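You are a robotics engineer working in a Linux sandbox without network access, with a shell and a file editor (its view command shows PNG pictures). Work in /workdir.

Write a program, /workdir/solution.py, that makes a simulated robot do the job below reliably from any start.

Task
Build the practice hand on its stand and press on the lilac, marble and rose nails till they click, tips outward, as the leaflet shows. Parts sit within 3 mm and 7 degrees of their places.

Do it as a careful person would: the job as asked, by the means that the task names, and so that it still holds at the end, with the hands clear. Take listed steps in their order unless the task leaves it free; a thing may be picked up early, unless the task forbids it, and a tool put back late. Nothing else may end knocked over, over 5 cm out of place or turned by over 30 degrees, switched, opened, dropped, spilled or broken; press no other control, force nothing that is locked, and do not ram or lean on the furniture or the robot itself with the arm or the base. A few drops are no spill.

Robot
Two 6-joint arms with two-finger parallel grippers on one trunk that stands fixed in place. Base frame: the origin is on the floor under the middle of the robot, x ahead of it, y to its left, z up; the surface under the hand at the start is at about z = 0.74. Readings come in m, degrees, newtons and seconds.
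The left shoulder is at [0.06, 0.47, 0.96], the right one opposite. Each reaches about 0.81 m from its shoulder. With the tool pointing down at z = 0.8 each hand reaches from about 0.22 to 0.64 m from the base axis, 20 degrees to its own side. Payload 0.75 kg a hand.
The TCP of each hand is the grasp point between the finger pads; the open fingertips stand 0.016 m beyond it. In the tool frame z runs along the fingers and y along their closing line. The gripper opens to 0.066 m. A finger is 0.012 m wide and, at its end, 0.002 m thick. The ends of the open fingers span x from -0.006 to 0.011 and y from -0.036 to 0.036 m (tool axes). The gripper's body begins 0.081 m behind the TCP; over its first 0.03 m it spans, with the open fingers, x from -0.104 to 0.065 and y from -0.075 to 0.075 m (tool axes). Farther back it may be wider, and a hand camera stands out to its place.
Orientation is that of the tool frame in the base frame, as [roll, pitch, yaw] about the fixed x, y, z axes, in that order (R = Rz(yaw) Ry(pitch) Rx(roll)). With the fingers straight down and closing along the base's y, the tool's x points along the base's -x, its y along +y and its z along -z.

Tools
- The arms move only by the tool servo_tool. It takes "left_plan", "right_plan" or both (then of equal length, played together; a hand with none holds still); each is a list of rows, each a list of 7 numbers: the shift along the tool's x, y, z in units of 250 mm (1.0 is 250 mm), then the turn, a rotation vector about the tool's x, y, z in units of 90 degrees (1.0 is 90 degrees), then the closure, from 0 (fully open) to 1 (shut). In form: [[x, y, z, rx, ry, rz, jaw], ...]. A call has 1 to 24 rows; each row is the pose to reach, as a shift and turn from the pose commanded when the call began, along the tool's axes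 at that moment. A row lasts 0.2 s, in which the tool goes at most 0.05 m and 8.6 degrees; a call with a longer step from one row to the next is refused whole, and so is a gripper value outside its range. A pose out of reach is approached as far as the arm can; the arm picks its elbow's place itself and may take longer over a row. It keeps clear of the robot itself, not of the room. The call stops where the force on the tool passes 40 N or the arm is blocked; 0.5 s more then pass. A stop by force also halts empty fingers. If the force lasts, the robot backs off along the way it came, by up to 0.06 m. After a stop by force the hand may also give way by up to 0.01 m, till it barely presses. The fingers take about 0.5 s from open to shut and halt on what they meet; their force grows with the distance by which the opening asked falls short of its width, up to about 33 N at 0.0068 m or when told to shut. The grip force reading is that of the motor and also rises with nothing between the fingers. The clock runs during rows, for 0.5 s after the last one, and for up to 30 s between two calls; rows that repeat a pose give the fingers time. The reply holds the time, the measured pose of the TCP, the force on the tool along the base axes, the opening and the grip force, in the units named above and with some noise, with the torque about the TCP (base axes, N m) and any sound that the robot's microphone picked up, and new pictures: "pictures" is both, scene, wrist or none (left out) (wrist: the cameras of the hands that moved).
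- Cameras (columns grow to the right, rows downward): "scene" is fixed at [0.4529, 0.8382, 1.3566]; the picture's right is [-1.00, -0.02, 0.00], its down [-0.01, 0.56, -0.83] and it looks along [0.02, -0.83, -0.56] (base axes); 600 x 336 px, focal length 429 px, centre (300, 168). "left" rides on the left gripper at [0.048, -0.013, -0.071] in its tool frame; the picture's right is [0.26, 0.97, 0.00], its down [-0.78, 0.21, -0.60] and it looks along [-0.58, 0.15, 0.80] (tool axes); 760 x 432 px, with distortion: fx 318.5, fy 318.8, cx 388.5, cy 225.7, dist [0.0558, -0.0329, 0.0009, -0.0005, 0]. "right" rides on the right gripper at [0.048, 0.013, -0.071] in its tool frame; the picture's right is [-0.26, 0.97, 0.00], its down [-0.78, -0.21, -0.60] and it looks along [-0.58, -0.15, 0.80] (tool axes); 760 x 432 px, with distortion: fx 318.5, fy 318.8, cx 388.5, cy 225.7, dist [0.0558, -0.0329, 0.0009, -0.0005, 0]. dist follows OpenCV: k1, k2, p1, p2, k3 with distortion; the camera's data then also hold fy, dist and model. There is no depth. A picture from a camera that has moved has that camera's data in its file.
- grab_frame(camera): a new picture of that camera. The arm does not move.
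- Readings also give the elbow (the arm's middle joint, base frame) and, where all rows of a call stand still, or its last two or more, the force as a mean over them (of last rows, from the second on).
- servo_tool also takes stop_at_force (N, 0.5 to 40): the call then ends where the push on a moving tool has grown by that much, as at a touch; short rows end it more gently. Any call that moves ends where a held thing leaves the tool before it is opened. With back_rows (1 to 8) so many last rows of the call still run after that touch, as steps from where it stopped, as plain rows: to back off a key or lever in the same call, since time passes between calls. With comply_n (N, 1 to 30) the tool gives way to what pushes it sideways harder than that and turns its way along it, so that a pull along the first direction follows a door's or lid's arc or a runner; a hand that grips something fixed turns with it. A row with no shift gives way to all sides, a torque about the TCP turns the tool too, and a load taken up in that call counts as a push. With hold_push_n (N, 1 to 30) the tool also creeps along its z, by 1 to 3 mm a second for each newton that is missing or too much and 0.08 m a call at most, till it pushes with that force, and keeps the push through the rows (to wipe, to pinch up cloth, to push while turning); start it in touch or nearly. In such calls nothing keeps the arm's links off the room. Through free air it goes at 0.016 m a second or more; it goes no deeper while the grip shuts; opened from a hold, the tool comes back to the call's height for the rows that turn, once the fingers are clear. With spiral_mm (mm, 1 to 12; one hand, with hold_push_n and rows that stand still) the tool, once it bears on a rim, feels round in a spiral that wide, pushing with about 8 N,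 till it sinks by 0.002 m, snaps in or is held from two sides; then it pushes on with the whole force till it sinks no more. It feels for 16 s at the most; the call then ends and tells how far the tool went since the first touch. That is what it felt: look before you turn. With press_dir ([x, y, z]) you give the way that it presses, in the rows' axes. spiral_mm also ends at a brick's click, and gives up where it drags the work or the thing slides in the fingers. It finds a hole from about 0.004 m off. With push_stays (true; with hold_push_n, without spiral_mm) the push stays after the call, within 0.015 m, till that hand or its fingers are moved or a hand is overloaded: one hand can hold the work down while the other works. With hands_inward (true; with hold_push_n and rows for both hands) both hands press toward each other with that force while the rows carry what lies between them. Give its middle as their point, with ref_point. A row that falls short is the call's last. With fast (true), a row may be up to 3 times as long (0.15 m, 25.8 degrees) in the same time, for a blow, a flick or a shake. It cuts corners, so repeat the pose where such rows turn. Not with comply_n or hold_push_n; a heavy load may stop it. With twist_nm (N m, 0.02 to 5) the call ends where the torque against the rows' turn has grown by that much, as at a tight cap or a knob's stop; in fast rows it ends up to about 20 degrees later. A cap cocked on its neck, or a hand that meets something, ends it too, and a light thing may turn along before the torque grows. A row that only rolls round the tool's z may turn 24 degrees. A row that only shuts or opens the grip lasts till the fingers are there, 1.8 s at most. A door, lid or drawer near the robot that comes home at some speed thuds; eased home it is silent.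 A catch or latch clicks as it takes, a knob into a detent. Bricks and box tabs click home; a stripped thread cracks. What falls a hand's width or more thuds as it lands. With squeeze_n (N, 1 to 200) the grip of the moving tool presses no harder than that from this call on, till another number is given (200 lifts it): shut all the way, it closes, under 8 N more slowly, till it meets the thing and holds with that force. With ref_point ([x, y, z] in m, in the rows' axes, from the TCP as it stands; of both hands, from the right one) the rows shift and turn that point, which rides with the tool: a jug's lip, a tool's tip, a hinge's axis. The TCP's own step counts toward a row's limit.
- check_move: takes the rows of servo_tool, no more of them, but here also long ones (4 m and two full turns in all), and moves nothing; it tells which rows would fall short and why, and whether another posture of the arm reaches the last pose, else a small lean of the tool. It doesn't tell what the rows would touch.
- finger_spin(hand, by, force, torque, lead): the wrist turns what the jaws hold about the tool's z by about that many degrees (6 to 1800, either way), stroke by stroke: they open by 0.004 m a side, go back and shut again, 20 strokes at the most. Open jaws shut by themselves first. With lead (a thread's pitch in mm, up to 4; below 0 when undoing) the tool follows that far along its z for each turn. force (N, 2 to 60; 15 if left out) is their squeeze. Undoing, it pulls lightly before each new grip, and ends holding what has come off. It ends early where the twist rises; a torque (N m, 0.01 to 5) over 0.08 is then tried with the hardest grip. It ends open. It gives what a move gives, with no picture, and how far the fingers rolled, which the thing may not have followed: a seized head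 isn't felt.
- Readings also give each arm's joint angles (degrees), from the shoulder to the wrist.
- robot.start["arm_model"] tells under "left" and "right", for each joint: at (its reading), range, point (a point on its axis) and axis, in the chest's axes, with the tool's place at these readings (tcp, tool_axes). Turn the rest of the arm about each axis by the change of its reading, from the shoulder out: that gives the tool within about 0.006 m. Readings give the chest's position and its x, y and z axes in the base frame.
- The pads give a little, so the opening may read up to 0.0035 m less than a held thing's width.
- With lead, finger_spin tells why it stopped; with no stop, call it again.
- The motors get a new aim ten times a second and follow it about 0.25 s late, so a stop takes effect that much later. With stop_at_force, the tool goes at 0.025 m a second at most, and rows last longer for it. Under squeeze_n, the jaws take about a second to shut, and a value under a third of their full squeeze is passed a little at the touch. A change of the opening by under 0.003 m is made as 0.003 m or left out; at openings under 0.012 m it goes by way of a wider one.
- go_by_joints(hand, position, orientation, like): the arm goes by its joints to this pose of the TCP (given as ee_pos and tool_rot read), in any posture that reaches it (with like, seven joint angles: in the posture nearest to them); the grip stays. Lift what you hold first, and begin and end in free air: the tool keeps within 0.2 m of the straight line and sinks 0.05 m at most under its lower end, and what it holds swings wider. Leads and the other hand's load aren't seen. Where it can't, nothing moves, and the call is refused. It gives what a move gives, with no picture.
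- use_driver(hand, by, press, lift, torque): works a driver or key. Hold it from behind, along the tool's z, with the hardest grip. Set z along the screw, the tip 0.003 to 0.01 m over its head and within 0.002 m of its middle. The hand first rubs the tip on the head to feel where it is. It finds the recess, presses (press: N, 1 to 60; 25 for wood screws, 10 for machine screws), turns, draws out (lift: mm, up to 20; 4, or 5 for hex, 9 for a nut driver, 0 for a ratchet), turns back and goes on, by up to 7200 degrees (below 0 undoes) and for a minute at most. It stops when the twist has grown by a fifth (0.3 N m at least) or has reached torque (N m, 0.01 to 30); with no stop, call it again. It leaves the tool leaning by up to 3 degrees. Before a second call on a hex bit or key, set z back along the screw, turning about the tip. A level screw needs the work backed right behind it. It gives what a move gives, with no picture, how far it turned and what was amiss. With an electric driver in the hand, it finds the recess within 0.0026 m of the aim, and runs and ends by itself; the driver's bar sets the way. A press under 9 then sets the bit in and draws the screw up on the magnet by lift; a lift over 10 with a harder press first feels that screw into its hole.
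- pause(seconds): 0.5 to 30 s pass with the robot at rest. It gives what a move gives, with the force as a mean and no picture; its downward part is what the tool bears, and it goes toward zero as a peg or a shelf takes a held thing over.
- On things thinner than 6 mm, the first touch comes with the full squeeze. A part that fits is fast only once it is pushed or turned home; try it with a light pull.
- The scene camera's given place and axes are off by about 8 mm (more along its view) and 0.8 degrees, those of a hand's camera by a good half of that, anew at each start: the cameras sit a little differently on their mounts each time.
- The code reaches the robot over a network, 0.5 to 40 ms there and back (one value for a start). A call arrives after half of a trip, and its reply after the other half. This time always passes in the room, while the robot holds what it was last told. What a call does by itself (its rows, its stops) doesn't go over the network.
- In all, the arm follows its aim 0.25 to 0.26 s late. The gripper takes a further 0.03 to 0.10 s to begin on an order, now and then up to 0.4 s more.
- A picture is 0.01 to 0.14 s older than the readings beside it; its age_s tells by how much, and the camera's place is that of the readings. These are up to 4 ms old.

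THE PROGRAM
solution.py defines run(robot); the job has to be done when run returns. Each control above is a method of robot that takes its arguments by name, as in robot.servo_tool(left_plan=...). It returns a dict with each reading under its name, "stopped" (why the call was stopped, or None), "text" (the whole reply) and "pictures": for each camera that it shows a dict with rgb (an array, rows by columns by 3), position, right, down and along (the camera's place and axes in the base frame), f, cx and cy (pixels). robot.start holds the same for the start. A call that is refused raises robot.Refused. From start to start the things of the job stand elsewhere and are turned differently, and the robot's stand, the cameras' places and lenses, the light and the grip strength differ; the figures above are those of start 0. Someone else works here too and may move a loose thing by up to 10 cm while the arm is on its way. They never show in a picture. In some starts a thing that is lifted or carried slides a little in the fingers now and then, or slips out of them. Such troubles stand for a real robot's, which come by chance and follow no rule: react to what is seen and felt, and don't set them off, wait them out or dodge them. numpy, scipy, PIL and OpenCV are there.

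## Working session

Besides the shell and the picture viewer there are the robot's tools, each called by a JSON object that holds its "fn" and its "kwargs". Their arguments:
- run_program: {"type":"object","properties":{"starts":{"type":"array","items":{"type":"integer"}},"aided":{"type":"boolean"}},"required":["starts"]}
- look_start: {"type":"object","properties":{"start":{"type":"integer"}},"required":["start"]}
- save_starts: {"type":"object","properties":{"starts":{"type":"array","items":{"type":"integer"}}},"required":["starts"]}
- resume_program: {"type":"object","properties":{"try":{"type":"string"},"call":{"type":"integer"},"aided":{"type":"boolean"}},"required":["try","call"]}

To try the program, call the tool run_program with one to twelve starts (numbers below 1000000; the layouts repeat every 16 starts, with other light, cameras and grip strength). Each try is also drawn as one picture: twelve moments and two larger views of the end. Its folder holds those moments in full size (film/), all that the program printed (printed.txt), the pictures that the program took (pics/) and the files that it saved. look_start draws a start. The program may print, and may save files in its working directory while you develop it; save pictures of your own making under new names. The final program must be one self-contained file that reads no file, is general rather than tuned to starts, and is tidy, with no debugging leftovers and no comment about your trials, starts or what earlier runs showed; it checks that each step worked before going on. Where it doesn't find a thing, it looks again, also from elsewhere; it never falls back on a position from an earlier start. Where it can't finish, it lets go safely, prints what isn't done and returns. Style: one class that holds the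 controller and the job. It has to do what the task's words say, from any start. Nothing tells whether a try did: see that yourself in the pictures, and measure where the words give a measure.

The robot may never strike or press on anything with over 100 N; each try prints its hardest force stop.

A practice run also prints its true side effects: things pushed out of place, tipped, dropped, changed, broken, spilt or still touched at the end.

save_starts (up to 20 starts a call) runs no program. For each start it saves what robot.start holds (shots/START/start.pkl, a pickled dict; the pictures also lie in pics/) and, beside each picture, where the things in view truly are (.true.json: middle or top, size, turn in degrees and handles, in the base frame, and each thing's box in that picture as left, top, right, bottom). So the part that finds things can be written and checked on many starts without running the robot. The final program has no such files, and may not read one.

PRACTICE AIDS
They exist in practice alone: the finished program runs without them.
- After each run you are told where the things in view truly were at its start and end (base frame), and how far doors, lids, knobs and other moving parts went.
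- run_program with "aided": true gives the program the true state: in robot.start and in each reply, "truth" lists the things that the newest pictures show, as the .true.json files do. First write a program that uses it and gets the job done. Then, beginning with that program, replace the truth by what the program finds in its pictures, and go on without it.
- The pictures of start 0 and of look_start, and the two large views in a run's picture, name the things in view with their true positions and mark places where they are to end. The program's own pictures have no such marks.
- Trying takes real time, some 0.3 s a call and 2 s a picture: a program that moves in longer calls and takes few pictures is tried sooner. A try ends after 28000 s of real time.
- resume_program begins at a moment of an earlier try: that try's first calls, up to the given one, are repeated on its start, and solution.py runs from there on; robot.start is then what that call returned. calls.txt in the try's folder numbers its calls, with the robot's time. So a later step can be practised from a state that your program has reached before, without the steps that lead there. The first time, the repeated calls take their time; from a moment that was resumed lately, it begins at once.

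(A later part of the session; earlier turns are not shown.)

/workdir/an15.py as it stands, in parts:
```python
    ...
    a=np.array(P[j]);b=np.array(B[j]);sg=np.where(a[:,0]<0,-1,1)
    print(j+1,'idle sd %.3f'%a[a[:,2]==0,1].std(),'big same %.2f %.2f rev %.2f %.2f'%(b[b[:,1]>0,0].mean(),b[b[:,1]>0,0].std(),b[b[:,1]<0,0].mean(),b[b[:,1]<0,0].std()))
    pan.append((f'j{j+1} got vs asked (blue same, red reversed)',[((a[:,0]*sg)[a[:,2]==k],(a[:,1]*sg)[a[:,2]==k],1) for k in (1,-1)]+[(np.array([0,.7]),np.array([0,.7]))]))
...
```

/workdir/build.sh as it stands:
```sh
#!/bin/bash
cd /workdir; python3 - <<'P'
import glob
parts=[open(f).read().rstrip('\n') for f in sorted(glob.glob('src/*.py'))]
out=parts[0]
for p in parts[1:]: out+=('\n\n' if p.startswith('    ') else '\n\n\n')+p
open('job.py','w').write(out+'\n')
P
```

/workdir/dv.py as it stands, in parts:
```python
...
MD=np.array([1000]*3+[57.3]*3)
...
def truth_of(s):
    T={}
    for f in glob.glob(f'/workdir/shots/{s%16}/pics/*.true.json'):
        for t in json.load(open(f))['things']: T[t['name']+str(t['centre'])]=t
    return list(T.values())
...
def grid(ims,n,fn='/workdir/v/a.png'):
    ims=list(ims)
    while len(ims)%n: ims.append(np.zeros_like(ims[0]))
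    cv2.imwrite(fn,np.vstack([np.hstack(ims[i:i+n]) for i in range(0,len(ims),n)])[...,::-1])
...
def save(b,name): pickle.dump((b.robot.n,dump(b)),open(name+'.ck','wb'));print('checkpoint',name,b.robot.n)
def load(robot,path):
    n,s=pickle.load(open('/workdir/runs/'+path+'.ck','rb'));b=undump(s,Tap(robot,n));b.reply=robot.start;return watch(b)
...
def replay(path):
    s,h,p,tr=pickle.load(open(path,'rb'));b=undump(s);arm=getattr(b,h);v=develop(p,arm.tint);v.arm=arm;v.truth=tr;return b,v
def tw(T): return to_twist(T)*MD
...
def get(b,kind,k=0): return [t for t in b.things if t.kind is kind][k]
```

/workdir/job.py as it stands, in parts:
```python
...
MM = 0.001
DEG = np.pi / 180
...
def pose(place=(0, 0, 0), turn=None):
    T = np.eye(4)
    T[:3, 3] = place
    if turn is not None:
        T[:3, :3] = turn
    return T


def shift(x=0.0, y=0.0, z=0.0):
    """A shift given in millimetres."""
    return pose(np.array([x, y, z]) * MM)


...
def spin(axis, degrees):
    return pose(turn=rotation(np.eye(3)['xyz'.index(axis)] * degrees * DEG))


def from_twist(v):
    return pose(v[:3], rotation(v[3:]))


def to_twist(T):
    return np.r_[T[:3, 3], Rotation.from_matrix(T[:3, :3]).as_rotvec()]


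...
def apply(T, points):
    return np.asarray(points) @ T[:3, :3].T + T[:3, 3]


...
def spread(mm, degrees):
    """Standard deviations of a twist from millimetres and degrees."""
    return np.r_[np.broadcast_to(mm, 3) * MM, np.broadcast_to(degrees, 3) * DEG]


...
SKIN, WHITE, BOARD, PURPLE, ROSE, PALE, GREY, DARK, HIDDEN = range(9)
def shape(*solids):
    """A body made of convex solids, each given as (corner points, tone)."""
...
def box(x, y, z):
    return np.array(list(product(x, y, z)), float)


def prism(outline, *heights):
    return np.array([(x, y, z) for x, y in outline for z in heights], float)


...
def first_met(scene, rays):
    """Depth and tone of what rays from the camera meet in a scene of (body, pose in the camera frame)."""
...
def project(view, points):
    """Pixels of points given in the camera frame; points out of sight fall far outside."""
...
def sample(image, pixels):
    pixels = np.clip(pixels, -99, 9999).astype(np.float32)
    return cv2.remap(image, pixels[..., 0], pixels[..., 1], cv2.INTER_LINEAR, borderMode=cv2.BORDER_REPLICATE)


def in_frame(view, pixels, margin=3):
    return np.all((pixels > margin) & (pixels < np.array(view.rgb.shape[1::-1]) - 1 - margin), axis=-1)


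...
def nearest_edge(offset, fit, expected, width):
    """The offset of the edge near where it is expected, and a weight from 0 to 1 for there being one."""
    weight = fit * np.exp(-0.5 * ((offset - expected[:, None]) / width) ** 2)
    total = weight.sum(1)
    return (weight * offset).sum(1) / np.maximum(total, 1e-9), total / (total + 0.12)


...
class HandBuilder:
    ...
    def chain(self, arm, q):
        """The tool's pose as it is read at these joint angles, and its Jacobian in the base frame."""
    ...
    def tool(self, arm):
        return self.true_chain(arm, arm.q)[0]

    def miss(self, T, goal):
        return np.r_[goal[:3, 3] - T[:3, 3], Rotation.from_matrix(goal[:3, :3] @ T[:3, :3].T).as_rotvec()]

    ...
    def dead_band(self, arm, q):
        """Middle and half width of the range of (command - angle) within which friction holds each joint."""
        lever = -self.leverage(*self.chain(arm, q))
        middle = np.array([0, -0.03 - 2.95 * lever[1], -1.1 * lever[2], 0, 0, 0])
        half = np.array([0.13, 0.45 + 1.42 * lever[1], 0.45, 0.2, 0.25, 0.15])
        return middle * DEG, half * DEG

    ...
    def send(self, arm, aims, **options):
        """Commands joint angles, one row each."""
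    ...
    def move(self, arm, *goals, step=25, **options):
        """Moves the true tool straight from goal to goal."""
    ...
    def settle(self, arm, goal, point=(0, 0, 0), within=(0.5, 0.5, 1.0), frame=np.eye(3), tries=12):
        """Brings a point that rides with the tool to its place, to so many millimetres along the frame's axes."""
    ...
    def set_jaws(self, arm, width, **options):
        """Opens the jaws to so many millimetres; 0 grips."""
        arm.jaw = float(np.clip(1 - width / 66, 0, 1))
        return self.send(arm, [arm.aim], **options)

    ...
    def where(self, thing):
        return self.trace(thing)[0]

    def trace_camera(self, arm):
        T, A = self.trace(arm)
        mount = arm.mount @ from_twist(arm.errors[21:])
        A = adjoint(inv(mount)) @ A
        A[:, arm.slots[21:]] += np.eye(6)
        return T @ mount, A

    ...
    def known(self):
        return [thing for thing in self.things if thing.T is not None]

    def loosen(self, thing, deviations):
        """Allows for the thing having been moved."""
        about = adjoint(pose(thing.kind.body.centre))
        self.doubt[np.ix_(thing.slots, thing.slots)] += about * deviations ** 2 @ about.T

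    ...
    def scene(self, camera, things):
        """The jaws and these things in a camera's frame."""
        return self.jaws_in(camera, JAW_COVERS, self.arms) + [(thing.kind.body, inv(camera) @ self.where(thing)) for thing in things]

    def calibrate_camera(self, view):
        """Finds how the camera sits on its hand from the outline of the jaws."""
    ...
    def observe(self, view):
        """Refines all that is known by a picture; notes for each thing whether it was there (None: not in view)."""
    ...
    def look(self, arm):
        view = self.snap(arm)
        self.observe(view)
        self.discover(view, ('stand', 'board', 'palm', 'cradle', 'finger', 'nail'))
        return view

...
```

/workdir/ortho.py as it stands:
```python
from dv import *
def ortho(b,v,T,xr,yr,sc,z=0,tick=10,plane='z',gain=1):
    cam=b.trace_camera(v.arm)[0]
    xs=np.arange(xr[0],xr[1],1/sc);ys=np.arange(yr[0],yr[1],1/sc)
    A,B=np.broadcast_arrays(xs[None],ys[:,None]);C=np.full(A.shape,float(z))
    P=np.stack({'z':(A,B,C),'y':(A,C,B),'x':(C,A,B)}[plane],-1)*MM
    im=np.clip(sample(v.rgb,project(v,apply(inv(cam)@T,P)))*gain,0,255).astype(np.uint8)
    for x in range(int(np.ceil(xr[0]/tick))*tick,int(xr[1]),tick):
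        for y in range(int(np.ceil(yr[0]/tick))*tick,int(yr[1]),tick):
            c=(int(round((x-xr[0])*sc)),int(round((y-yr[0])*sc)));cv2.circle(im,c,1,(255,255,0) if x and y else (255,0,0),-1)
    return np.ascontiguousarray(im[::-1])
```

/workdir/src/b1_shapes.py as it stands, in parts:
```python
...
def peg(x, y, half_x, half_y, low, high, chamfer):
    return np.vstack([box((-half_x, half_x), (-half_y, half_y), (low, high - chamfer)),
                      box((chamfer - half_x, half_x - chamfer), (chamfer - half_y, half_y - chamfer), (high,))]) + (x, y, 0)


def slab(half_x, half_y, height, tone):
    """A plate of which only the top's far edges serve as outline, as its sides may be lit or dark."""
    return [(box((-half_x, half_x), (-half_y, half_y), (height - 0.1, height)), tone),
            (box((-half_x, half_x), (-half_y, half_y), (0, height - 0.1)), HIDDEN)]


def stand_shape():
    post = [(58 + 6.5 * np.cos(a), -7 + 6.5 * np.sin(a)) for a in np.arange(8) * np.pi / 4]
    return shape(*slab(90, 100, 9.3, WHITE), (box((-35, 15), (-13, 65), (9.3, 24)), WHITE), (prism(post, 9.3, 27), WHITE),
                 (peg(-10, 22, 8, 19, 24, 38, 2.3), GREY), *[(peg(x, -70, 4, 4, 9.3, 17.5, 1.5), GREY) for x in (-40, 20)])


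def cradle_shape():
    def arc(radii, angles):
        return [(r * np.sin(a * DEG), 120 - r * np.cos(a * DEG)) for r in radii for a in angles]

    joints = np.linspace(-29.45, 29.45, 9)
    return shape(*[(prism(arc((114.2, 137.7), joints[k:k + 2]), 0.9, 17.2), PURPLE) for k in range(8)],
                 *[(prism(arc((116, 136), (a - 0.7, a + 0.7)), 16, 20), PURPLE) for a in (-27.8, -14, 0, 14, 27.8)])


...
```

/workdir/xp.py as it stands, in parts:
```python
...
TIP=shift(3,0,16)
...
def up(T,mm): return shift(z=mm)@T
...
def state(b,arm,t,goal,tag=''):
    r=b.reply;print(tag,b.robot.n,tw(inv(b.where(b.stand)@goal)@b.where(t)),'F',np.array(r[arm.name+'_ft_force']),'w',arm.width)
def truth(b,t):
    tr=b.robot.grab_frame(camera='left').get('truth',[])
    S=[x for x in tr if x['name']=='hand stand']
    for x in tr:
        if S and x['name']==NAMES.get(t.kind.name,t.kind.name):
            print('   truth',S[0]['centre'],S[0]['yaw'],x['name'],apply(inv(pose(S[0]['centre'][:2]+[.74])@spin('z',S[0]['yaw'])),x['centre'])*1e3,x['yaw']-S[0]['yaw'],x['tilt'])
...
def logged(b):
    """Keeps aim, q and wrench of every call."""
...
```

{"fn": "resume_program", "kwargs": {"try": "012_start15", "call": 34}}

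```text
start 15: the program ran to its end; ended at 199 s after 44 calls; force stops 0; side effects: none; picture: runs/015_start15/film.png
truly, at the start (base frame, m): hand stand middle [0.479, 0.081, 0.759], turned -93.0 degrees; purple cradle bar middle [0.37, 0.303, 0.756], turned -90.0 degrees; practice palm middle [0.482, 0.302, 0.758], turned -90.0 degrees; long practice finger middle [0.482, -0.09, 0.754], turned -90.0 degrees; practice thumb middle [0.496, -0.13, 0.755], turned -90.0 degrees; medium practice finger middle [0.487, -0.17, 0.754], turned -90.0 degrees; short practice finger middle [0.588, -0.223, 0.748], turned -57.0 degrees; medium practice finger middle [0.487, -0.25, 0.754], turned -90.0 degrees; marble nail middle [0.372, -0.09, 0.76], turned -90.0 degrees; lilac nail middle [0.372, -0.13, 0.76], turned -90.0 degrees; rose nail middle [0.372, -0.17, 0.76], turned -90.0 degrees; marble nail middle [0.372, -0.21, 0.76], turned -90.0 degrees; lilac nail middle [0.372, -0.25, 0.76], turned -90.0 degrees; finger board middle [0.445, -0.17, 0.749], turned -90.0 degrees; palm board middle [0.448, 0.303, 0.743], turned -90.0 degrees; leaflet middle [0.752, 0.121, 0.873], turned -82.0 degrees
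truly, at the end (base frame, m): hand stand middle [0.479, 0.081, 0.759], turned -93.0 degrees; purple cradle bar middle [0.37, 0.303, 0.756], turned -90.0 degrees; practice palm middle [0.482, 0.302, 0.758], turned -90.0 degrees; long practice finger middle [0.482, -0.09, 0.754], turned -90.0 degrees; practice thumb middle [0.496, -0.13, 0.755], turned -90.0 degrees; medium practice finger middle [0.487, -0.17, 0.754], turned -90.0 degrees; short practice finger middle [0.588, -0.223, 0.748], turned -57.0 degrees; medium practice finger middle [0.487, -0.25, 0.754], turned -90.0 degrees; marble nail middle [0.372, -0.09, 0.76], turned -90.0 degrees; lilac nail middle [0.372, -0.13, 0.76], turned -90.0 degrees; rose nail middle [0.372, -0.17, 0.76], turned -90.0 degrees; marble nail middle [0.372, -0.21, 0.76], turned -90.0 degrees; lilac nail middle [0.372, -0.25, 0.76], turned -90.0 degrees; palm board middle [0.448, 0.303, 0.743], turned -90.0 degrees; finger board middle [0.445, -0.17, 0.749], turned -90.0 degrees
37 left (-10, -70, 14) -45 -20 stan:0.75/0.8 
39 left (-10, -70, 14) -45 15 stan:0.82/1.1 
41 left (-10, -70, 14) -100 10 stan:0.80/1.1 
44 left (-10, -70, 14) 10 10 stan:0.78/1.1 
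47 left (-10, -70, 14) -135 -5 stan:0.76/0.8 
50 left (-10, -70, 14) 60 0 stan:0.84/0.6 
52 left (-10, 22, 30) -45 15 stan:0.75/0.6 
54 left (-10, 22, 30) -100 10 stan:0.76/1.0 
57 left (-10, 22, 30) 10 10 stan:0.77/0.6 
60 left (-10, 22, 30) -135 -5 stan:0.81/0.9 
62 left (40, 0, 20) -45 15 stan:0.78/0.6 
64 left (40, 0, 20) 10 10 stan:0.79/0.9 
68 right (-10, -70, 14) -45 15 stan:0.80/1.1 
71 right (-10, -70, 14) 135 -20 stan:0.75/0.4 
75 right (-10, -70, 14) -45 45 stan:0.75/1.2 
77 right (40, 0, 20) -45 15 stan:0.76/0.9 
checkpoint stand 78
```

```bash
cd /workdir; cat > an20.py <<'EOF'
from ortho import *
ims=[]
for n in (37,39,41,44,47,50,52,54,57,60,62,64,68,75):
    b,v=replay('runs/015_start15/s%04d.pkl'%n);b.calibrate_camera(v);b.observe(v);S=b.where(b.stand)
    im=np.hstack([ortho(b,v,S,(-52,-28),(-82,-58),8,17,tick=5),ortho(b,v,S,(8,32),(-82,-58),8,17,tick=5),ortho(b,v,S,(-28,8),(-2,46),4,38,tick=10)])
    cv2.putText(im,str(n)+str(np.round(apply(inv(S),b.trace_camera(v.arm)[0][:3,3])*1e3)),(3,12),0,.45,(0,0,255),1,cv2.LINE_AA);ims.append(im)
grid(ims,2)
EOF
python an20.py
```

```text
(no output)
```

View /workdir/v/a.png

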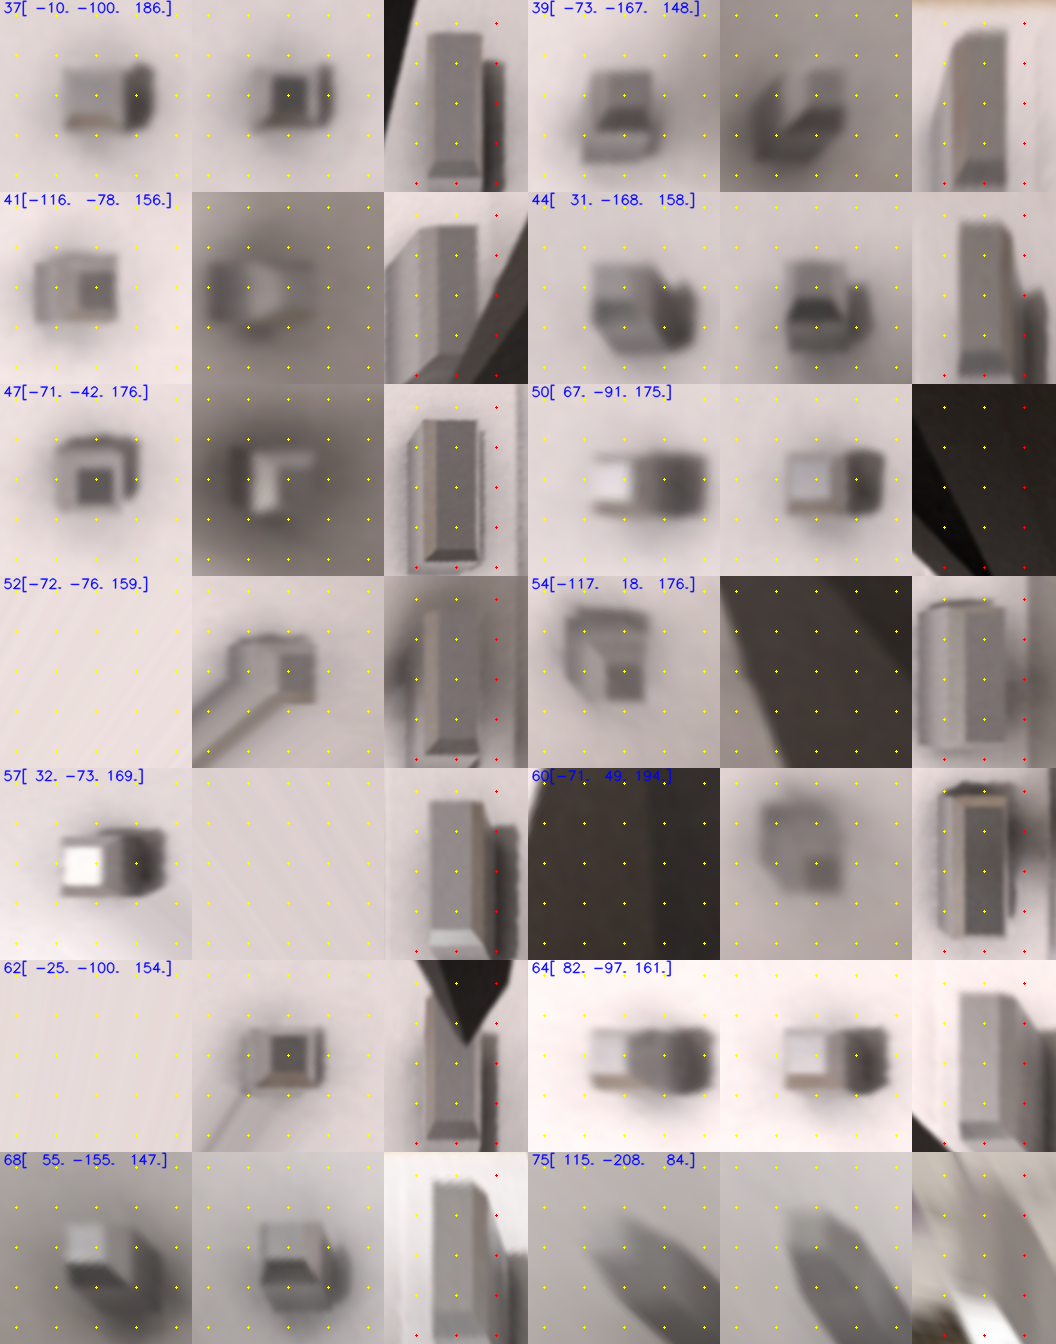

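```bash
cd /workdir; python - <<'EOF'
from dv import *
for t in truth_of(15): print(t['name'],t.get('size'),t['centre'])
EOF
cat > fit2.py <<'EOF'
"""Polarity-free multi-view fit of parametric convex solids, with creases."""
from ortho import *
from scipy.spatial import cKDTree
def all_edges(v,body,T,scene,gap=2.0,min_angle=20):
    eye=inv(T)[:3,3];facing=np.einsum('efk,ek->ef',body.normals,eye-body.edges[:,0])/norm(eye-body.edges[:,0],axis=1)[:,None]
    crease=np.sum(body.normals[:,0]*body.normals[:,1],1)<np.cos(min_angle*DEG)
    use=((facing[:,0]>0)!=(facing[:,1]>0))|(crease&(facing.min(1)>0))
    use&=body.tones[body.owner]!=HIDDEN
    E=np.flatnonzero(use);P=[];idx=[];ts=[]
    for e in E:
        px=project(v,apply(T,body.edges[e]));n=int(min(norm(px[1]-px[0]),1500)/gap)
        if n<2: continue
        t=(np.arange(n)+.5)/n;t=t[(t*n*gap>1.5)&((1-t)*n*gap>1.5)];idx+=[e]*len(t);ts+=list(t)
    idx=np.array(idx,int);ts=np.array(ts)[:,None];P=body.edges[idx,0]*(1-ts)+body.edges[idx,1]*ts
    C=apply(T,P);px=project(v,C);d,_=first_met(scene,C)
    keep=in_frame(v,px,8)&((d-1)*norm(C,axis=1)>-.6*MM)&(C[:,2]>.02)
    idx,ts,P,C,px=idx[keep],ts[keep],P[keep],C[keep],px[keep]
    tg=project(v,apply(T,P+1e-4*(body.edges[idx,1]-body.edges[idx,0])))-px;nr=tg[:,::-1]*[1,-1]/norm(tg,axis=1)[:,None]
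    return Bag(idx=idx,t=ts,P=P,C=C,pixels=px,normal=nr)
def peaks(v,r,reach):
    steps=np.arange(-reach-1,reach+1.01,.5);line=r.pixels[:,None]+steps[None,:,None]*r.normal[:,None];side=r.normal[:,None,::-1]*[1.3,-1.3]
    rgb=(sample(v.rgb,line-side)+sample(v.rgb,line)+sample(v.rgb,line+side))/3
    s=norm(rgb[:,2:]-rgb[:,:-2],axis=2);a,p,c=s[:,:-2],s[:,1:-1],s[:,2:]
    off=steps[2:-2]+.5*np.clip(.5*(a-c)/np.minimum(a-2*p+c,-1e-6),-.5,.5)
    return off,(p>=a)&(p>c)&(p>5),p
def bundle2(make,P0,views,reaches=(4,3,2,2,2),prior=spread(1.5,.7),skip=None):
    """views: Bag(v,T (body in camera),covers)"""
    names=list(P0);p0=np.array([P0[k][0] for k in names],float);ps=np.array([P0[k][1] for k in names],float);p=p0.copy();n=len(p)
    mk=lambda p:make(Bag(**dict(zip(names,p))));cat=lambda S:np.vstack([np.asarray(s[0],float) for s in S])*1e-3
    for g in views: g.T0=g.T.copy()
    for L in reaches:
        S=mk(p);B=shape(*S);V=cat(S);dV=np.array([(cat(mk(p+e*1e-3))-V)/1e-3 for e in np.eye(n)]);ei=cKDTree(V).query(B.edges)[1]
        for g in views:
            r=all_edges(g.v,B,g.T,[(B,g.T)]+g.covers);g.r=r
            G=np.stack([((project(g.v,apply(g.T,r.P+e*1e-6))-r.pixels)*r.normal).sum(1)/1e-6 for e in np.eye(3)],1)
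            g.Jc=np.c_[G,np.cross(r.P,G)];g.Jp=np.einsum('pnk,nk->np',dV[:,ei[r.idx,0]]*(1-r.t)+dV[:,ei[r.idx,1]]*r.t,G)
            o,m,s=peaks(g.v,r,L);g.o=o;g.f=m*s/(s+10);g.x=np.zeros(6);g.x0=to_twist(inv(g.T0)@g.T)
            if skip: g.f[skip(r,g,B)]=0
        dp=np.zeros(n)
        for sig in np.geomspace(L/2,max(.5,L/5),4):
            Hp=np.diag(ps**-2.);bp=-(p-p0)/ps**2
            for g in views:
                g.m,g.w=nearest_edge(g.o,g.f,g.Jc@g.x+g.Jp@dp,sig);W=g.w/(4*sig**2)
                g.Hi=inv(g.Jc.T*W@g.Jc+np.diag(prior**-2.));g.b=g.Jc.T@(W*g.m)-g.x0/prior**2;g.Hcp=g.Jc.T*W@g.Jp
                Hp=Hp+g.Jp.T*W@g.Jp-g.Hcp.T@g.Hi@g.Hcp;bp=bp+g.Jp.T@(W*g.m)-g.Hcp.T@g.Hi@g.b
            dp=solve(Hp,bp)
            for g in views: g.x=g.Hi@(g.b-g.Hcp@dp)
        p=p+dp
        for g in views: g.T=g.T@from_twist(g.x);res=g.m-g.Jc@g.x-g.Jp@dp;g.rms=np.sqrt((g.w*res**2).sum()/g.w.sum())
    print(' '.join('%s=%.2f(%.2f)'%x for x in zip(names,p,np.sqrt(np.diag(inv(Hp))))))
    return shape(*mk(p))
def draw(g,B,sc,crop):
    x0,y0,x1,y1=crop;im=np.clip(g.v.rgb,0,255).astype(np.uint8)
    im=cv2.warpAffine(im,np.array([[1/sc,0,x0+.5/sc-.5],[0,1/sc,y0+.5/sc-.5]]),(int((x1-x0)*sc),int((y1-y0)*sc)),flags=cv2.INTER_CUBIC|cv2.WARP_INVERSE_MAP)
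    r=all_edges(g.v,B,g.T,[(B,g.T)]+g.covers,2.5)
    for q in np.round((r.pixels-[x0,y0]+.5)*sc-.5).astype(int):
        if 0<=q[0]<im.shape[1] and 0<=q[1]<im.shape[0]: im[q[1],q[0]]=(0,255,0)
    return np.ascontiguousarray(im[::-1,::-1])
EOF
cat > an21.py <<'EOF'
from fit2 import *
V=[]
for n in (37,39,41,44,47,50,52,54,57,60,62,64,68,71,75,77):
    b,v=replay('runs/015_start15/s%04d.pkl'%n);b.calibrate_camera(v);b.observe(v);cam=b.trace_camera(v.arm)[0]
    V.append(Bag(n=n,v=v,T=inv(cam)@b.where(b.stand),covers=b.scene(cam,b.known()[1:])))
def pg(x,y,w,l,z0,z1,z2,c): return np.vstack([box((x-w,x+w),(y-l,y+l),(z0,z1)),box((x-w+c,x+w-c),(y-l+c,y+l-c),(z2,))])
P0=dict(h=(10,1),px=(90,.3),py=(100,.3),bx0=(-35,1),bx1=(15,1),by0=(-13,1),by1=(65,1),bz=(24,1),kx=(-10,1),ky=(22,1),kw=(7,.5),kl=(18,.5),k1=(35,1),kc=(2.2,.5),
 s0=(-40,1),s1=(20,1),sy=(-70,1),sw=(4,.3),sz1=(15.5,1),sz=(18,1),sc=(1.8,.5),tx=(58,1),ty=(-7,1),tr=(6.3,1),tz=(27,1))
def make(d):
    post=[(d.tx+d.tr*np.cos(a),d.ty+d.tr*np.sin(a)) for a in np.arange(24)*np.pi/12]
    return [(box((-d.px,d.px),(-d.py,d.py),(0,d.h)),WHITE),(box((d.bx0,d.bx1),(d.by0,d.by1),(d.h-.01,d.bz)),WHITE),(prism(post,d.h-.02,d.tz),WHITE),
      (pg(d.kx,d.ky,d.kw,d.kl,d.bz-.01,d.k1,38,d.kc),GREY)]+[(pg(x,d.sy,d.sw,d.sw,d.h-.01,d.sz1,d.sz,d.sc),GREY) for x in (d.s0,d.s1)]
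B=bundle2(make,P0,V)
for g in V: print(g.n,tw(inv(g.T0)@g.T),'%.2f %.2f'%(g.rms,g.w.mean()))
grid([draw(g,B,1.5,(30,0,760,432)) for g in V if g.n in(39,54,75)],1)
EOF
python an21.py
```

```text
hand stand [0.18, 0.2, 0.038] [0.479, 0.081, 0.759]
purple cradle bar [0.136, 0.038, 0.02] [0.37, 0.303, 0.756]
practice palm [0.098, 0.132, 0.025] [0.482, 0.302, 0.758]
long practice finger [0.017, 0.101, 0.016] [0.482, -0.09, 0.754]
practice thumb [0.02, 0.073, 0.018] [0.496, -0.13, 0.755]
medium practice finger [0.017, 0.091, 0.016] [0.487, -0.17, 0.754]
short practice finger [0.015, 0.075, 0.016] [0.588, -0.223, 0.748]
medium practice finger [0.017, 0.091, 0.016] [0.487, -0.25, 0.754]
marble nail [0.015, 0.027, 0.005] [0.372, -0.09, 0.76]
lilac nail [0.015, 0.027, 0.005] [0.372, -0.13, 0.76]
rose nail [0.015, 0.027, 0.005] [0.372, -0.17, 0.76]
marble nail [0.015, 0.027, 0.005] [0.372, -0.21, 0.76]
lilac nail [0.015, 0.027, 0.005] [0.372, -0.25, 0.76]
finger board [0.21, 0.2, 0.018] [0.445, -0.17, 0.749]
palm board [0.16, 0.22, 0.006] [0.448, 0.303, 0.743]
leaflet [0.42, 0.193, 0.265] [0.752, 0.121, 0.873]
h=8.72(0.05) px=90.28(0.11) py=100.20(0.12) bx0=-34.01(0.05) bx1=13.58(0.04) by0=-12.20(0.05) by1=65.56(0.10) bz=22.59(0.05) kx=-9.98(0.04) ky=21.01(0.07) kw=6.89(0.02) kl=18.04(0.04) k1=34.62(0.07) kc=1.94(0.03) s0=-40.22(0.08) s1=20.46(0.06) sy=-70.41(0.09) sw=3.82(0.02) sz1=15.30(0.09) sz=17.60(0.10) sc=1.53(0.05) tx=58.11(0.09) ty=-6.50(0.09) tr=6.11(0.04) tz=27.00(1.00)
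37 [-0.2  0.3  0.4  0.1 -0.2 -0. ] 0.34 0.75
39 [ 0.2  0.7  0.2  0.1  0.2 -0.1] 0.50 0.63
41 [-0.1  0.2  0.4  0.  -0.2  0. ] 0.35 0.65
44 [-0.4  0.2  0.7  0.  -0.6 -0.1] 0.44 0.71
47 [-0.  -0.1 -0.1  0.2 -0.1  0.1] 0.36 0.77
50 [-0.5  0.1  0.5 -0.2 -0.6 -0. ] 0.31 0.80
52 [0.2 0.1 0.4 0.1 0.  0. ] 0.39 0.71
54 [-0.2 -0.2  0.3  0.4 -0.   0.2] 0.32 0.70
57 [-0.6  0.1  0.7  0.  -0.6 -0.1] 0.34 0.76
60 [ 0.  -0.2  0.2  0.4 -0.1  0.1] 0.37 0.79
62 [-0.3  0.5  0.1  0.  -0.3 -0.2] 0.37 0.76
64 [-0.3  0.1  1.  -0.3 -0.7 -0. ] 0.42 0.71
68 [-0.3  0.2  0.7  0.1 -0.5  0. ] 0.39 0.71
71 [ 0.3 -0.1  0.1  0.3  0.3 -0. ] 0.35 0.77
75 [-0.4 -0.   0.9  0.2 -0.6  0.2] 0.51 0.65
77 [-0.7  0.2  0.8 -0.  -0.6 -0. ] 0.45 0.72
```

View /workdir/v/a.png

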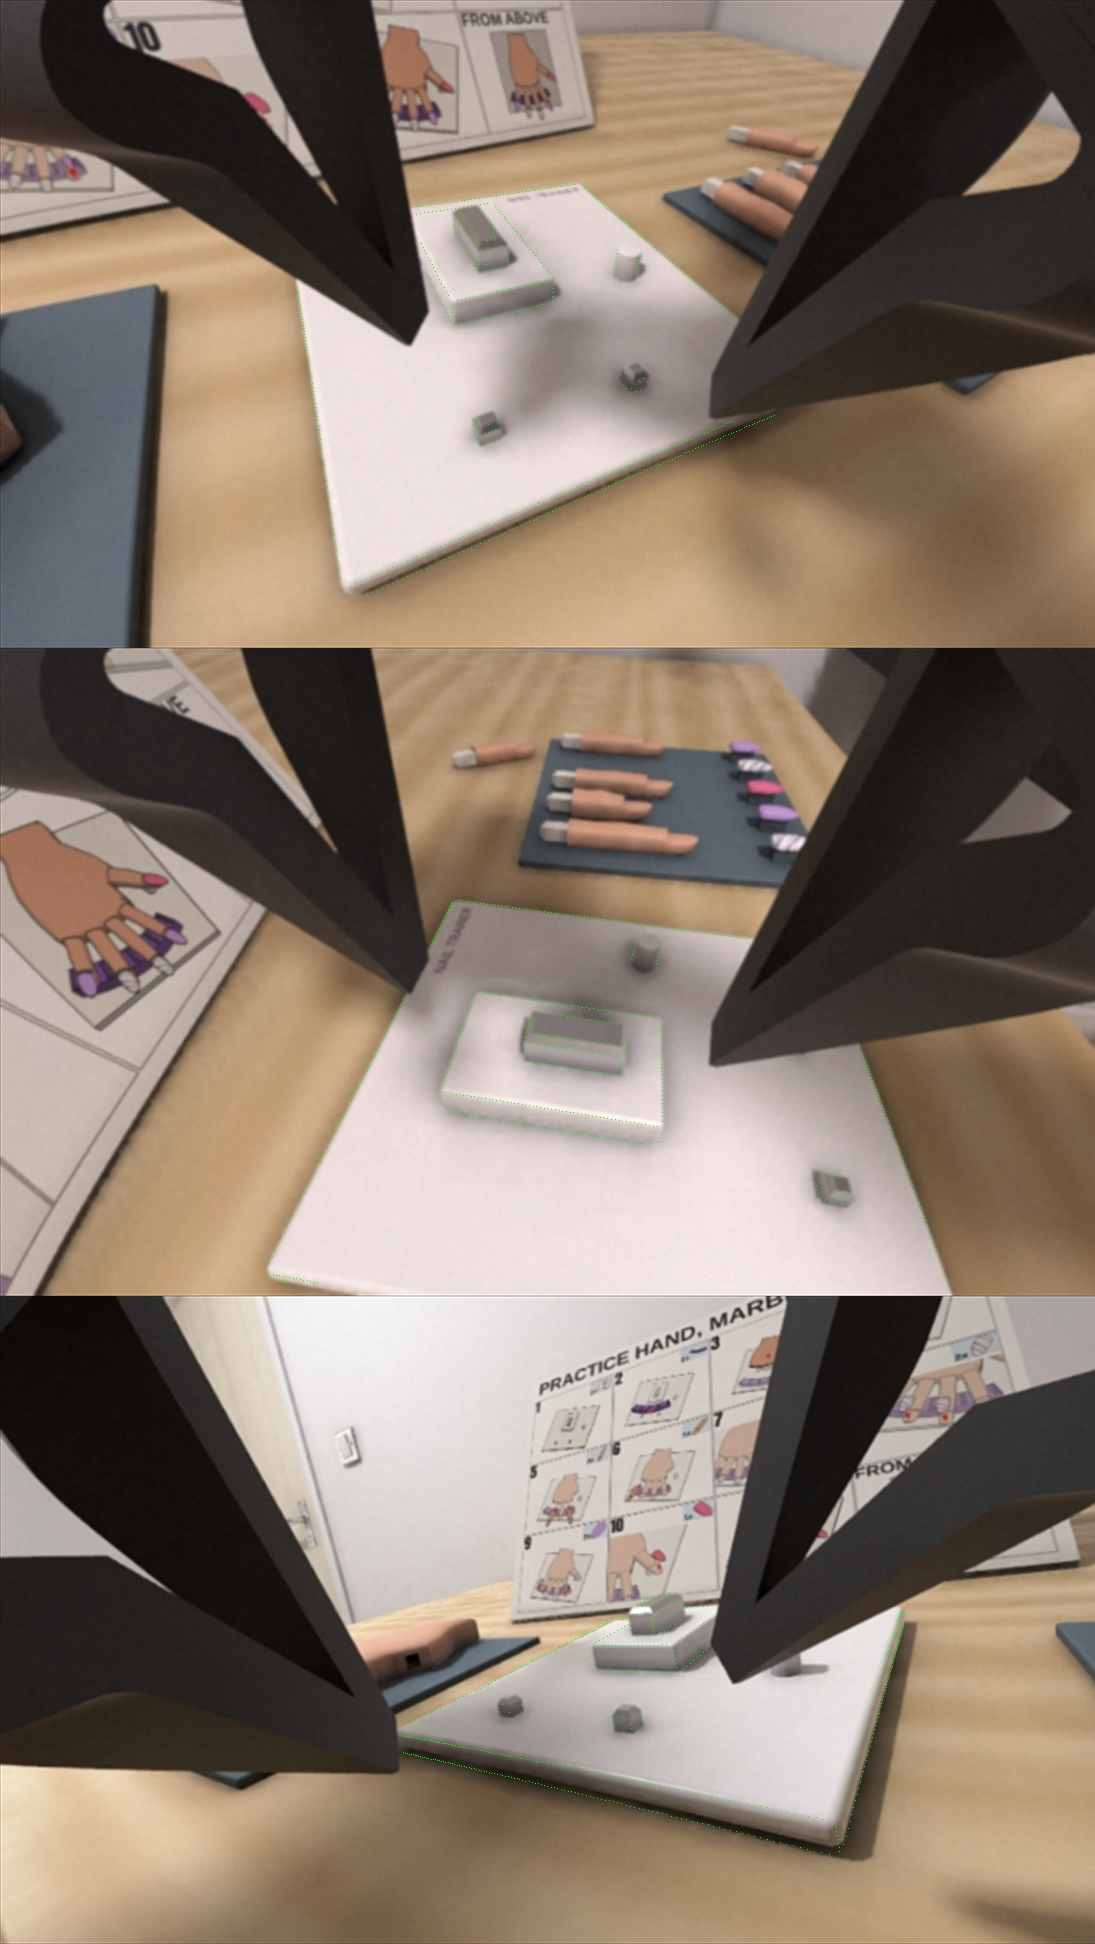

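```bash
cd /workdir; python - <<'EOF'
import re
s=open('src/b1_shapes.py').read()
old=s[s.index('def stand_shape'):s.index('def cradle_shape')]
new='''def stand_shape():
    post = [(58 + 6.2 * np.cos(a), -6.5 + 6.2 * np.sin(a)) for a in np.arange(12) * np.pi / 6]
    return shape((peg(0, 0, 90, 100, 8.1, 10, 1.8), WHITE), (box((-90, 90), (-100, 100), (0, 8.1)), HIDDEN),
                 (peg(-10, 26.6, 23.9, 38.9, 10, 24, 1.8), WHITE), (prism(post, 10, 27), WHITE),
                 (peg(-10, 21, 7, 18, 24, 38, 2, 3.3), GREY), *[(peg(x, -70.2, 4, 4, 10, 17.8, 1.6, 2.4), GREY) for x in (-40, 20)])


'''
s=s.replace(old,new)
old=s[s.index('def peg'):s.index('def slab')]
new='''def peg(x, y, half_x, half_y, low, high, chamfer, depth=None):
    return np.vstack([box((-half_x, half_x), (-half_y, half_y), (low, high - (depth or chamfer))),
                      box((chamfer - half_x, half_x - chamfer), (chamfer - half_y, half_y - chamfer), (high,))]) + (x, y, 0)


'''
s=s.replace(old,new);open('src/b1_shapes.py','w').write(s)
EOF
./build.sh; sed -i 's/^grid.*//' an21.py; python an21.py
```

```text
h=8.71(0.05) px=90.16(0.11) py=100.07(0.12) bx0=-33.95(0.05) bx1=13.56(0.04) by0=-12.20(0.05) by1=65.46(0.10) bz=22.60(0.05) kx=-9.96(0.04) ky=20.96(0.07) kw=6.88(0.02) kl=18.01(0.04) k1=34.61(0.07) kc=1.94(0.03) s0=-40.16(0.08) s1=20.43(0.06) sy=-70.33(0.09) sw=3.82(0.02) sz1=15.31(0.09) sz=17.60(0.10) sc=1.53(0.05) tx=58.03(0.09) ty=-6.51(0.09) tr=6.10(0.04) tz=27.00(1.00)
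37 [ 0.   0.2 -0.1  0.   0.  -0. ] 0.34 0.75
39 [ 0.2  0.8  0.   0.2  0.2 -0. ] 0.50 0.64
41 [ 0.5  0.1 -0.1 -0.  -0.2  0. ] 0.35 0.65
44 [-0.1  0.2  0.3  0.  -0.5 -0.2] 0.43 0.71
47 [ 0.3  0.1 -0.3 -0.1  0.1 -0. ] 0.36 0.77
50 [-0.4 -0.  -0.  -0.3 -0.6 -0. ] 0.31 0.80
52 [ 0.2 -0.   0.   0.   0.2 -0. ] 0.39 0.71
54 [ 0.4 -0.5 -0.2  0.5 -0.1  0.2] 0.32 0.70
57 [-0.2  0.2  0.1 -0.  -0.4  0. ] 0.34 0.76
60 [ 0.3 -0.2  0.1  0.4 -0.   0. ] 0.37 0.79
62 [-0.1  0.4 -0.3 -0.  -0.4 -0.1] 0.36 0.76
64 [-0.1 -0.   0.7 -0.3 -0.7 -0. ] 0.42 0.71
68 [-0.2  0.5  0.1  0.1 -0.4  0.1] 0.39 0.71
71 [ 0.4 -0.2 -0.7  0.1  0.4 -0.1] 0.35 0.77
75 [-0.5  0.1  1.   0.1 -0.6  0.2] 0.51 0.65
77 [-0.3  0.2  0.5 -0.  -0.6  0. ] 0.45 0.72
```

```bash
cd /workdir; cat > solution.py <<'EOF'
import sys; sys.path.insert(0,'/workdir')
from xp import *
def run(robot):
    b=logged(load(robot,'012_start15/over'));a=b.left;t=get(b,CRADLE);goal=shift(-10,-68.45,9.1)
    b.loosen(b.stand,spread((.5,.5,.1),(.1,.1,.2)))
    T=lambda h:b.where(b.stand)@up(goal,h)@inv(t.T)
    pt=t.T[:3,3]
    b.look(a);b.settle(a,T(10),pt,within=(.5,.5,1));b.look(a);b.settle(a,T(10),pt,within=(.4,.4,1));state(b,a,t,goal,'above');save(b,'above')
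    for f in (3,8,15,25,30):
        b.send(a,[a.aim]*10,hold_push_n=f);state(b,a,t,goal,'push%d'%f);a.aim=a.q+b.dead_band(a,a.q)[0]
    print(b.reply['text']);b.look(a);state(b,a,t,goal,'seen');truth(b,t)
    save(b,'pressed')
EOF
```

```text
(no output)
```

{"fn": "resume_program", "kwargs": {"try": "012_start15", "call": 61, "aided": true}}

```text
start 15: the program ran to its end; ended at 154 s after 20 calls; force stops 0; side effects: hand rest is still touched; picture: runs/016_start15/film.png
truly, at the start (base frame, m): hand stand middle [0.479, 0.081, 0.759], turned -93.0 degrees; purple cradle bar middle [0.37, 0.303, 0.756], turned -90.0 degrees; practice palm middle [0.482, 0.302, 0.758], turned -90.0 degrees; long practice finger middle [0.482, -0.09, 0.754], turned -90.0 degrees; practice thumb middle [0.496, -0.13, 0.755], turned -90.0 degrees; medium practice finger middle [0.487, -0.17, 0.754], turned -90.0 degrees; short practice finger middle [0.588, -0.223, 0.748], turned -57.0 degrees; medium practice finger middle [0.487, -0.25, 0.754], turned -90.0 degrees; marble nail middle [0.372, -0.09, 0.76], turned -90.0 degrees; lilac nail middle [0.372, -0.13, 0.76], turned -90.0 degrees; rose nail middle [0.372, -0.17, 0.76], turned -90.0 degrees; marble nail middle [0.372, -0.21, 0.76], turned -90.0 degrees; lilac nail middle [0.372, -0.25, 0.76], turned -90.0 degrees; finger board middle [0.445, -0.17, 0.749], turned -90.0 degrees; palm board middle [0.448, 0.303, 0.743], turned -90.0 degrees; leaflet middle [0.752, 0.121, 0.873], turned -82.0 degrees
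truly, at the end (base frame, m): hand stand middle [0.479, 0.081, 0.759], turned -93.0 degrees; purple cradle bar middle [0.426, 0.08, 0.768], turned -93.0 degrees; practice palm middle [0.482, 0.302, 0.758], turned -90.0 degrees; long practice finger middle [0.482, -0.09, 0.754], turned -90.0 degrees; practice thumb middle [0.496, -0.13, 0.755], turned -90.0 degrees; medium practice finger middle [0.487, -0.17, 0.754], turned -90.0 degrees; short practice finger middle [0.588, -0.223, 0.748], turned -57.0 degrees; medium practice finger middle [0.487, -0.25, 0.754], turned -90.0 degrees; marble nail middle [0.372, -0.09, 0.76], turned -90.0 degrees; lilac nail middle [0.372, -0.13, 0.76], turned -90.0 degrees; rose nail middle [0.372, -0.17, 0.76], turned -90.0 degrees; marble nail middle [0.372, -0.21, 0.76], turned -90.0 degrees; lilac nail middle [0.372, -0.25, 0.76], turned -90.0 degrees; palm board middle [0.448, 0.303, 0.743], turned -90.0 degrees; finger board middle [0.445, -0.17, 0.749], turned -90.0 degrees; leaflet middle [0.752, 0.121, 0.873], turned -82.0 degrees
above 74 [ 0.1  0.3  9.9 -0.1  0.1  0.2] F [-2.4  3.2 -0.7] w 0.0231
checkpoint above 74
push3 75 [ 5.1  5.3  8.3  1.2 -1.2  0.1] F [ 1.3 -1.3 12.2] w 0.0231
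push8 76 [ 5.1  5.4  8.3  1.2 -1.2  0.1] F [-1.4  1.2 10.7] w 0.0231
push15 77 [ 5.9  6.3  8.2  1.4 -1.4  0.1] F [-3.9  4.3 16.7] w 0.0231
push25 78 [10.7 10.8  7.7  2.6 -2.6  0.2] F [-8.1  9.  27.4] w 0.0231
push30 79 [13.  13.3  7.2  3.2 -3.2  0.2] F [-12.9  13.9  33.7] w 0.0231
t: 152.7
left_ee_pos: [0.4182, 0.0817, 0.7778]
left_tool_rot: [178.3, 3.0, 91.6]
left_ft_force: [-12.9, 13.9, 33.7]
left_mean force: [-11.62, 12.54, 31.48]
left_torque: [0.43, 0.56, -0.04]
left_gripper_width: 0.0231
left_finger_force: 33.0
left_joint angles: [47.1, 45.8, 0.0, 74.1, 0.7, 56.8, -41.7]
left_elbow: [0.2349, 0.282, 1.127]
right_ee_pos: [0.3335, -0.3373, 0.9765]
right_tool_rot: [-180.0, 1.5, -178.4]
right_ft_force: [0.8, 0.4, -0.3]
right_mean force: [0.22, 0.08, -0.17]
right_torque: [0.02, -0.03, 0.03]
right_gripper_width: 0.0656
right_finger_force: 0.1
right_joint angles: [26.3, -8.8, 0.0, 116.1, -0.7, 71.4, 24.9]
right_elbow: [0.072, -0.464, 1.2659]
left joints allow a turn about the tool's z of: [130.0, -210.0]
chest position: [-0.0003, 0.0002, 0.9601]
chest axes: [[1.0, 0.0, 0.0005], [0.0, 1.0, -0.0001], [-0.0005, 0.0001, 1.0]]
seen 80 [13.1 13.2  7.   3.2 -3.2  0.1] F [-11.9  14.   33. ] w 0.0231
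   truth [0.479, 0.081, 0.759] -93.0 purple cradle bar [  3.8 -52.9  28. ] 0.0 2
checkpoint pressed 81
```

```bash
cd /workdir; grep -v -E '^(left|right|chest|truth)' runs/016*/printed.txt | cut -c1-260
```

```text
above 74 [ 0.1  0.3  9.9 -0.1  0.1  0.2] F [-2.4  3.2 -0.7] w 0.0231
checkpoint above 74
push3 75 [ 5.1  5.3  8.3  1.2 -1.2  0.1] F [ 1.3 -1.3 12.2] w 0.0231
push8 76 [ 5.1  5.4  8.3  1.2 -1.2  0.1] F [-1.4  1.2 10.7] w 0.0231
push15 77 [ 5.9  6.3  8.2  1.4 -1.4  0.1] F [-3.9  4.3 16.7] w 0.0231
push25 78 [10.7 10.8  7.7  2.6 -2.6  0.2] F [-8.1  9.  27.4] w 0.0231
push30 79 [13.  13.3  7.2  3.2 -3.2  0.2] F [-12.9  13.9  33.7] w 0.0231
t: 152.7
seen 80 [13.1 13.2  7.   3.2 -3.2  0.1] F [-11.9  14.   33. ] w 0.0231
   truth [0.479, 0.081, 0.759] -93.0 purple cradle bar [  3.8 -52.9  28. ] 0.0 2
checkpoint pressed 81
```

```bash
cd /workdir; cat > an22.py <<'EOF'
from dv import *
np.set_printoptions(precision=2)
for run in ('015','016'):
    L=pickle.load(open(glob.glob('runs/%s*/log.pk'%run)[0],'rb'))
    for l in L:
        if 'hold_push_n' in l['opt'] or 'pictures' in l['opt']: continue
        tau=-l['J'].T@np.r_[l['F'],l['M']];e=(l['aim']-l['q'])/DEG
        if run=='016' or l['n']%3==0: print(l['n'],l['arm'][0],'e',e,'tau',tau)
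EOF
python an22.py; ls runs; grep -n "def " dev.py
```

```text
36 l e [-0.29 -0.83 -2.95 -0.05  1.18 -0.23] tau [0.3  1.66 2.64 0.06 2.05 0.01]
42 l e [ 0.33 -0.17 -1.13 -0.32  0.5   0.86] tau [ 0.31 -1.13 -3.61 -0.13 -2.09 -0.01]
45 l e [-0.13 -0.62 -0.54  0.26 -0.06 -0.57] tau [ 0.15 -1.44 -3.72 -0.05 -2.16 -0.01]
48 l e [ 0.2  -0.2  -0.94 -0.04  0.16  0.32] tau [ 0.32 -0.81 -2.46  0.15 -1.63  0.07]
51 l e [ 0.01 -2.02  0.01 -0.08  0.21 -0.15] tau [ 0.01  0.36  1.52 -0.04  0.81  0.02]
63 l e [-0.09 -2.02 -0.11  0.07 -0.18 -0.1 ] tau [-0.48 -2.48 -2.96 -0.3  -1.74 -0.02]
66 r e [ 0.2  -0.46 -0.3  -0.13  0.07  0.02] tau [-0.54  0.28  0.25 -0.32  0.03  0.02]
69 r e [-0.04 -0.84 -0.53 -0.09  0.09  0.01] tau [-0.18 -2.49 -4.04 -0.16 -3.28 -0.03]
72 r e [ 0.12 -3.07  0.08 -0.12 -0.07  0.22] tau [-0.93 -0.6   2.25  0.22  1.73 -0.04]
78 r e [ 0.66 -0.71 -0.84 -0.39  0.61  0.86] tau [-0.06 -0.46  0.16  0.    0.45  0.01]
63 l e [ 0.   -1.54 -0.18  0.11  0.04 -0.1 ] tau [-0.52  0.41  1.13 -0.2   0.6  -0.01]
64 l e [-0.   -1.51 -0.26  0.11  0.04 -0.22] tau [0.25 0.38 1.62 0.07 1.03 0.01]
65 l e [ 0.01 -1.5  -0.28  0.12  0.04  0.1 ] tau [-0.21 -0.09  0.82 -0.09  0.65 -0.01]
66 l e [ 0.01 -1.5  -0.28  0.12  0.04  0.03] tau [-0.17 -0.1   0.77 -0.11  0.64 -0.02]
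67 l e [ 0.   -1.5  -0.28  0.16  0.    0.01] tau [-0.11 -0.49  0.34 -0.06  0.44 -0.02]
68 l e [ 0.06 -1.48 -0.28  0.12  0.02  0.01] tau [ 0.19 -0.78 -1.03  0.1  -0.42  0.04]
69 l e [-0.02 -1.47 -0.26  0.15  0.05  0.05] tau [-0.45 -0.58 -0.72 -0.17 -0.31  0.02]
70 l e [ 0.04 -1.7  -0.26  0.02  0.11  0.21] tau [ 0.28 -0.19  0.51  0.14  0.47  0.02]
71 l e [ 0.01 -1.64 -0.22 -0.07 -0.09  0.12] tau [-0.04 -1.02 -0.18  0.04  0.24  0.03]
72 l e [ 0.04 -1.52 -0.18 -0.01 -0.13  0.12] tau [-0.16 -0.37  0.32 -0.1   0.25 -0.01]
74 l e [ 0.04 -1.48 -0.18 -0.02 -0.02  0.24] tau [ 0.19 -0.87 -1.36  0.1  -0.59  0.02]
002_start3
003_start12
004_start3
005_start15
006_start15
007_start15
008_start15
009_start18
009_start28
010_start28
011_start28
012_start15
013_start15
014_start15
015_start15
016_start15
3:def rpy(R): return Rot.from_matrix(R).as_euler('xyz',degrees=True).tolist()
4:def mat(e): return Rot.from_euler('xyz',e,degrees=True).as_matrix()
5:def Rz(a): return Rot.from_euler('z',a,degrees=True).as_matrix()
6:def Ry(a): return Rot.from_euler('y',a,degrees=True).as_matrix()
7:def Rx(a): return Rot.from_euler('x',a,degrees=True).as_matrix()
9:def brief(r,h):
13:    def __init__(s,robot):
15:    def __getattr__(s,n):
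17:        def g(**k):
20:    def save(s,fn='log.pkl'):
22:def plot(fn,panels,W=500,H=260,cols=3):
42:    def __init__(s,start,h):
47:    def fk(s,q):
55:    def ik(s,p,R,q):
```

```bash
cd /workdir; cat > solution.py <<'EOF'
import sys; sys.path.insert(0,'/workdir')
from xp import *
def run(robot):
    b=logged(load(robot,'012_start15/survey'));a=b.left;rng=np.random.default_rng(0)
    b.set_jaws(a,2)
    for place,yaw,pitch in (((0.33,0.08,0.74),-45,0),((0.34,0.0,0.74),-60,30),((0.33,0.12,0.74),45,0)):
        T=pose(place)@spin('z',yaw)@spin('y',-pitch)@DOWN@inv(TIP)
        b.move(a,up(b.tool(a),30),up(T,60),up(T,8));b.move(a,up(T,-6),step=3)
        print(b.robot.n,(b.tool(a)@TIP)[:3,3]*1e3,b.reply['left_ft_force'])
        q0=a.q.copy();base=a.aim.copy();J=b.chain(a,q0)[1]
        for k in range(22):
            w=np.r_[rng.uniform(-3,3,2),rng.uniform(-9,-2)]*MM;w=np.r_[w,rng.uniform(-.6,.6,3)*DEG]
            r=b.send(a,[base+solve(J,w)]*3);print(b.robot.n,w*MD,b.miss(b.chain(a,q0)[0],b.chain(a,a.q)[0])*MD,np.array(r['left_ft_force']),np.array(r['left_torque'])*10)
        b.move(a,up(T,60))
EOF
```

```text
(no output)
```

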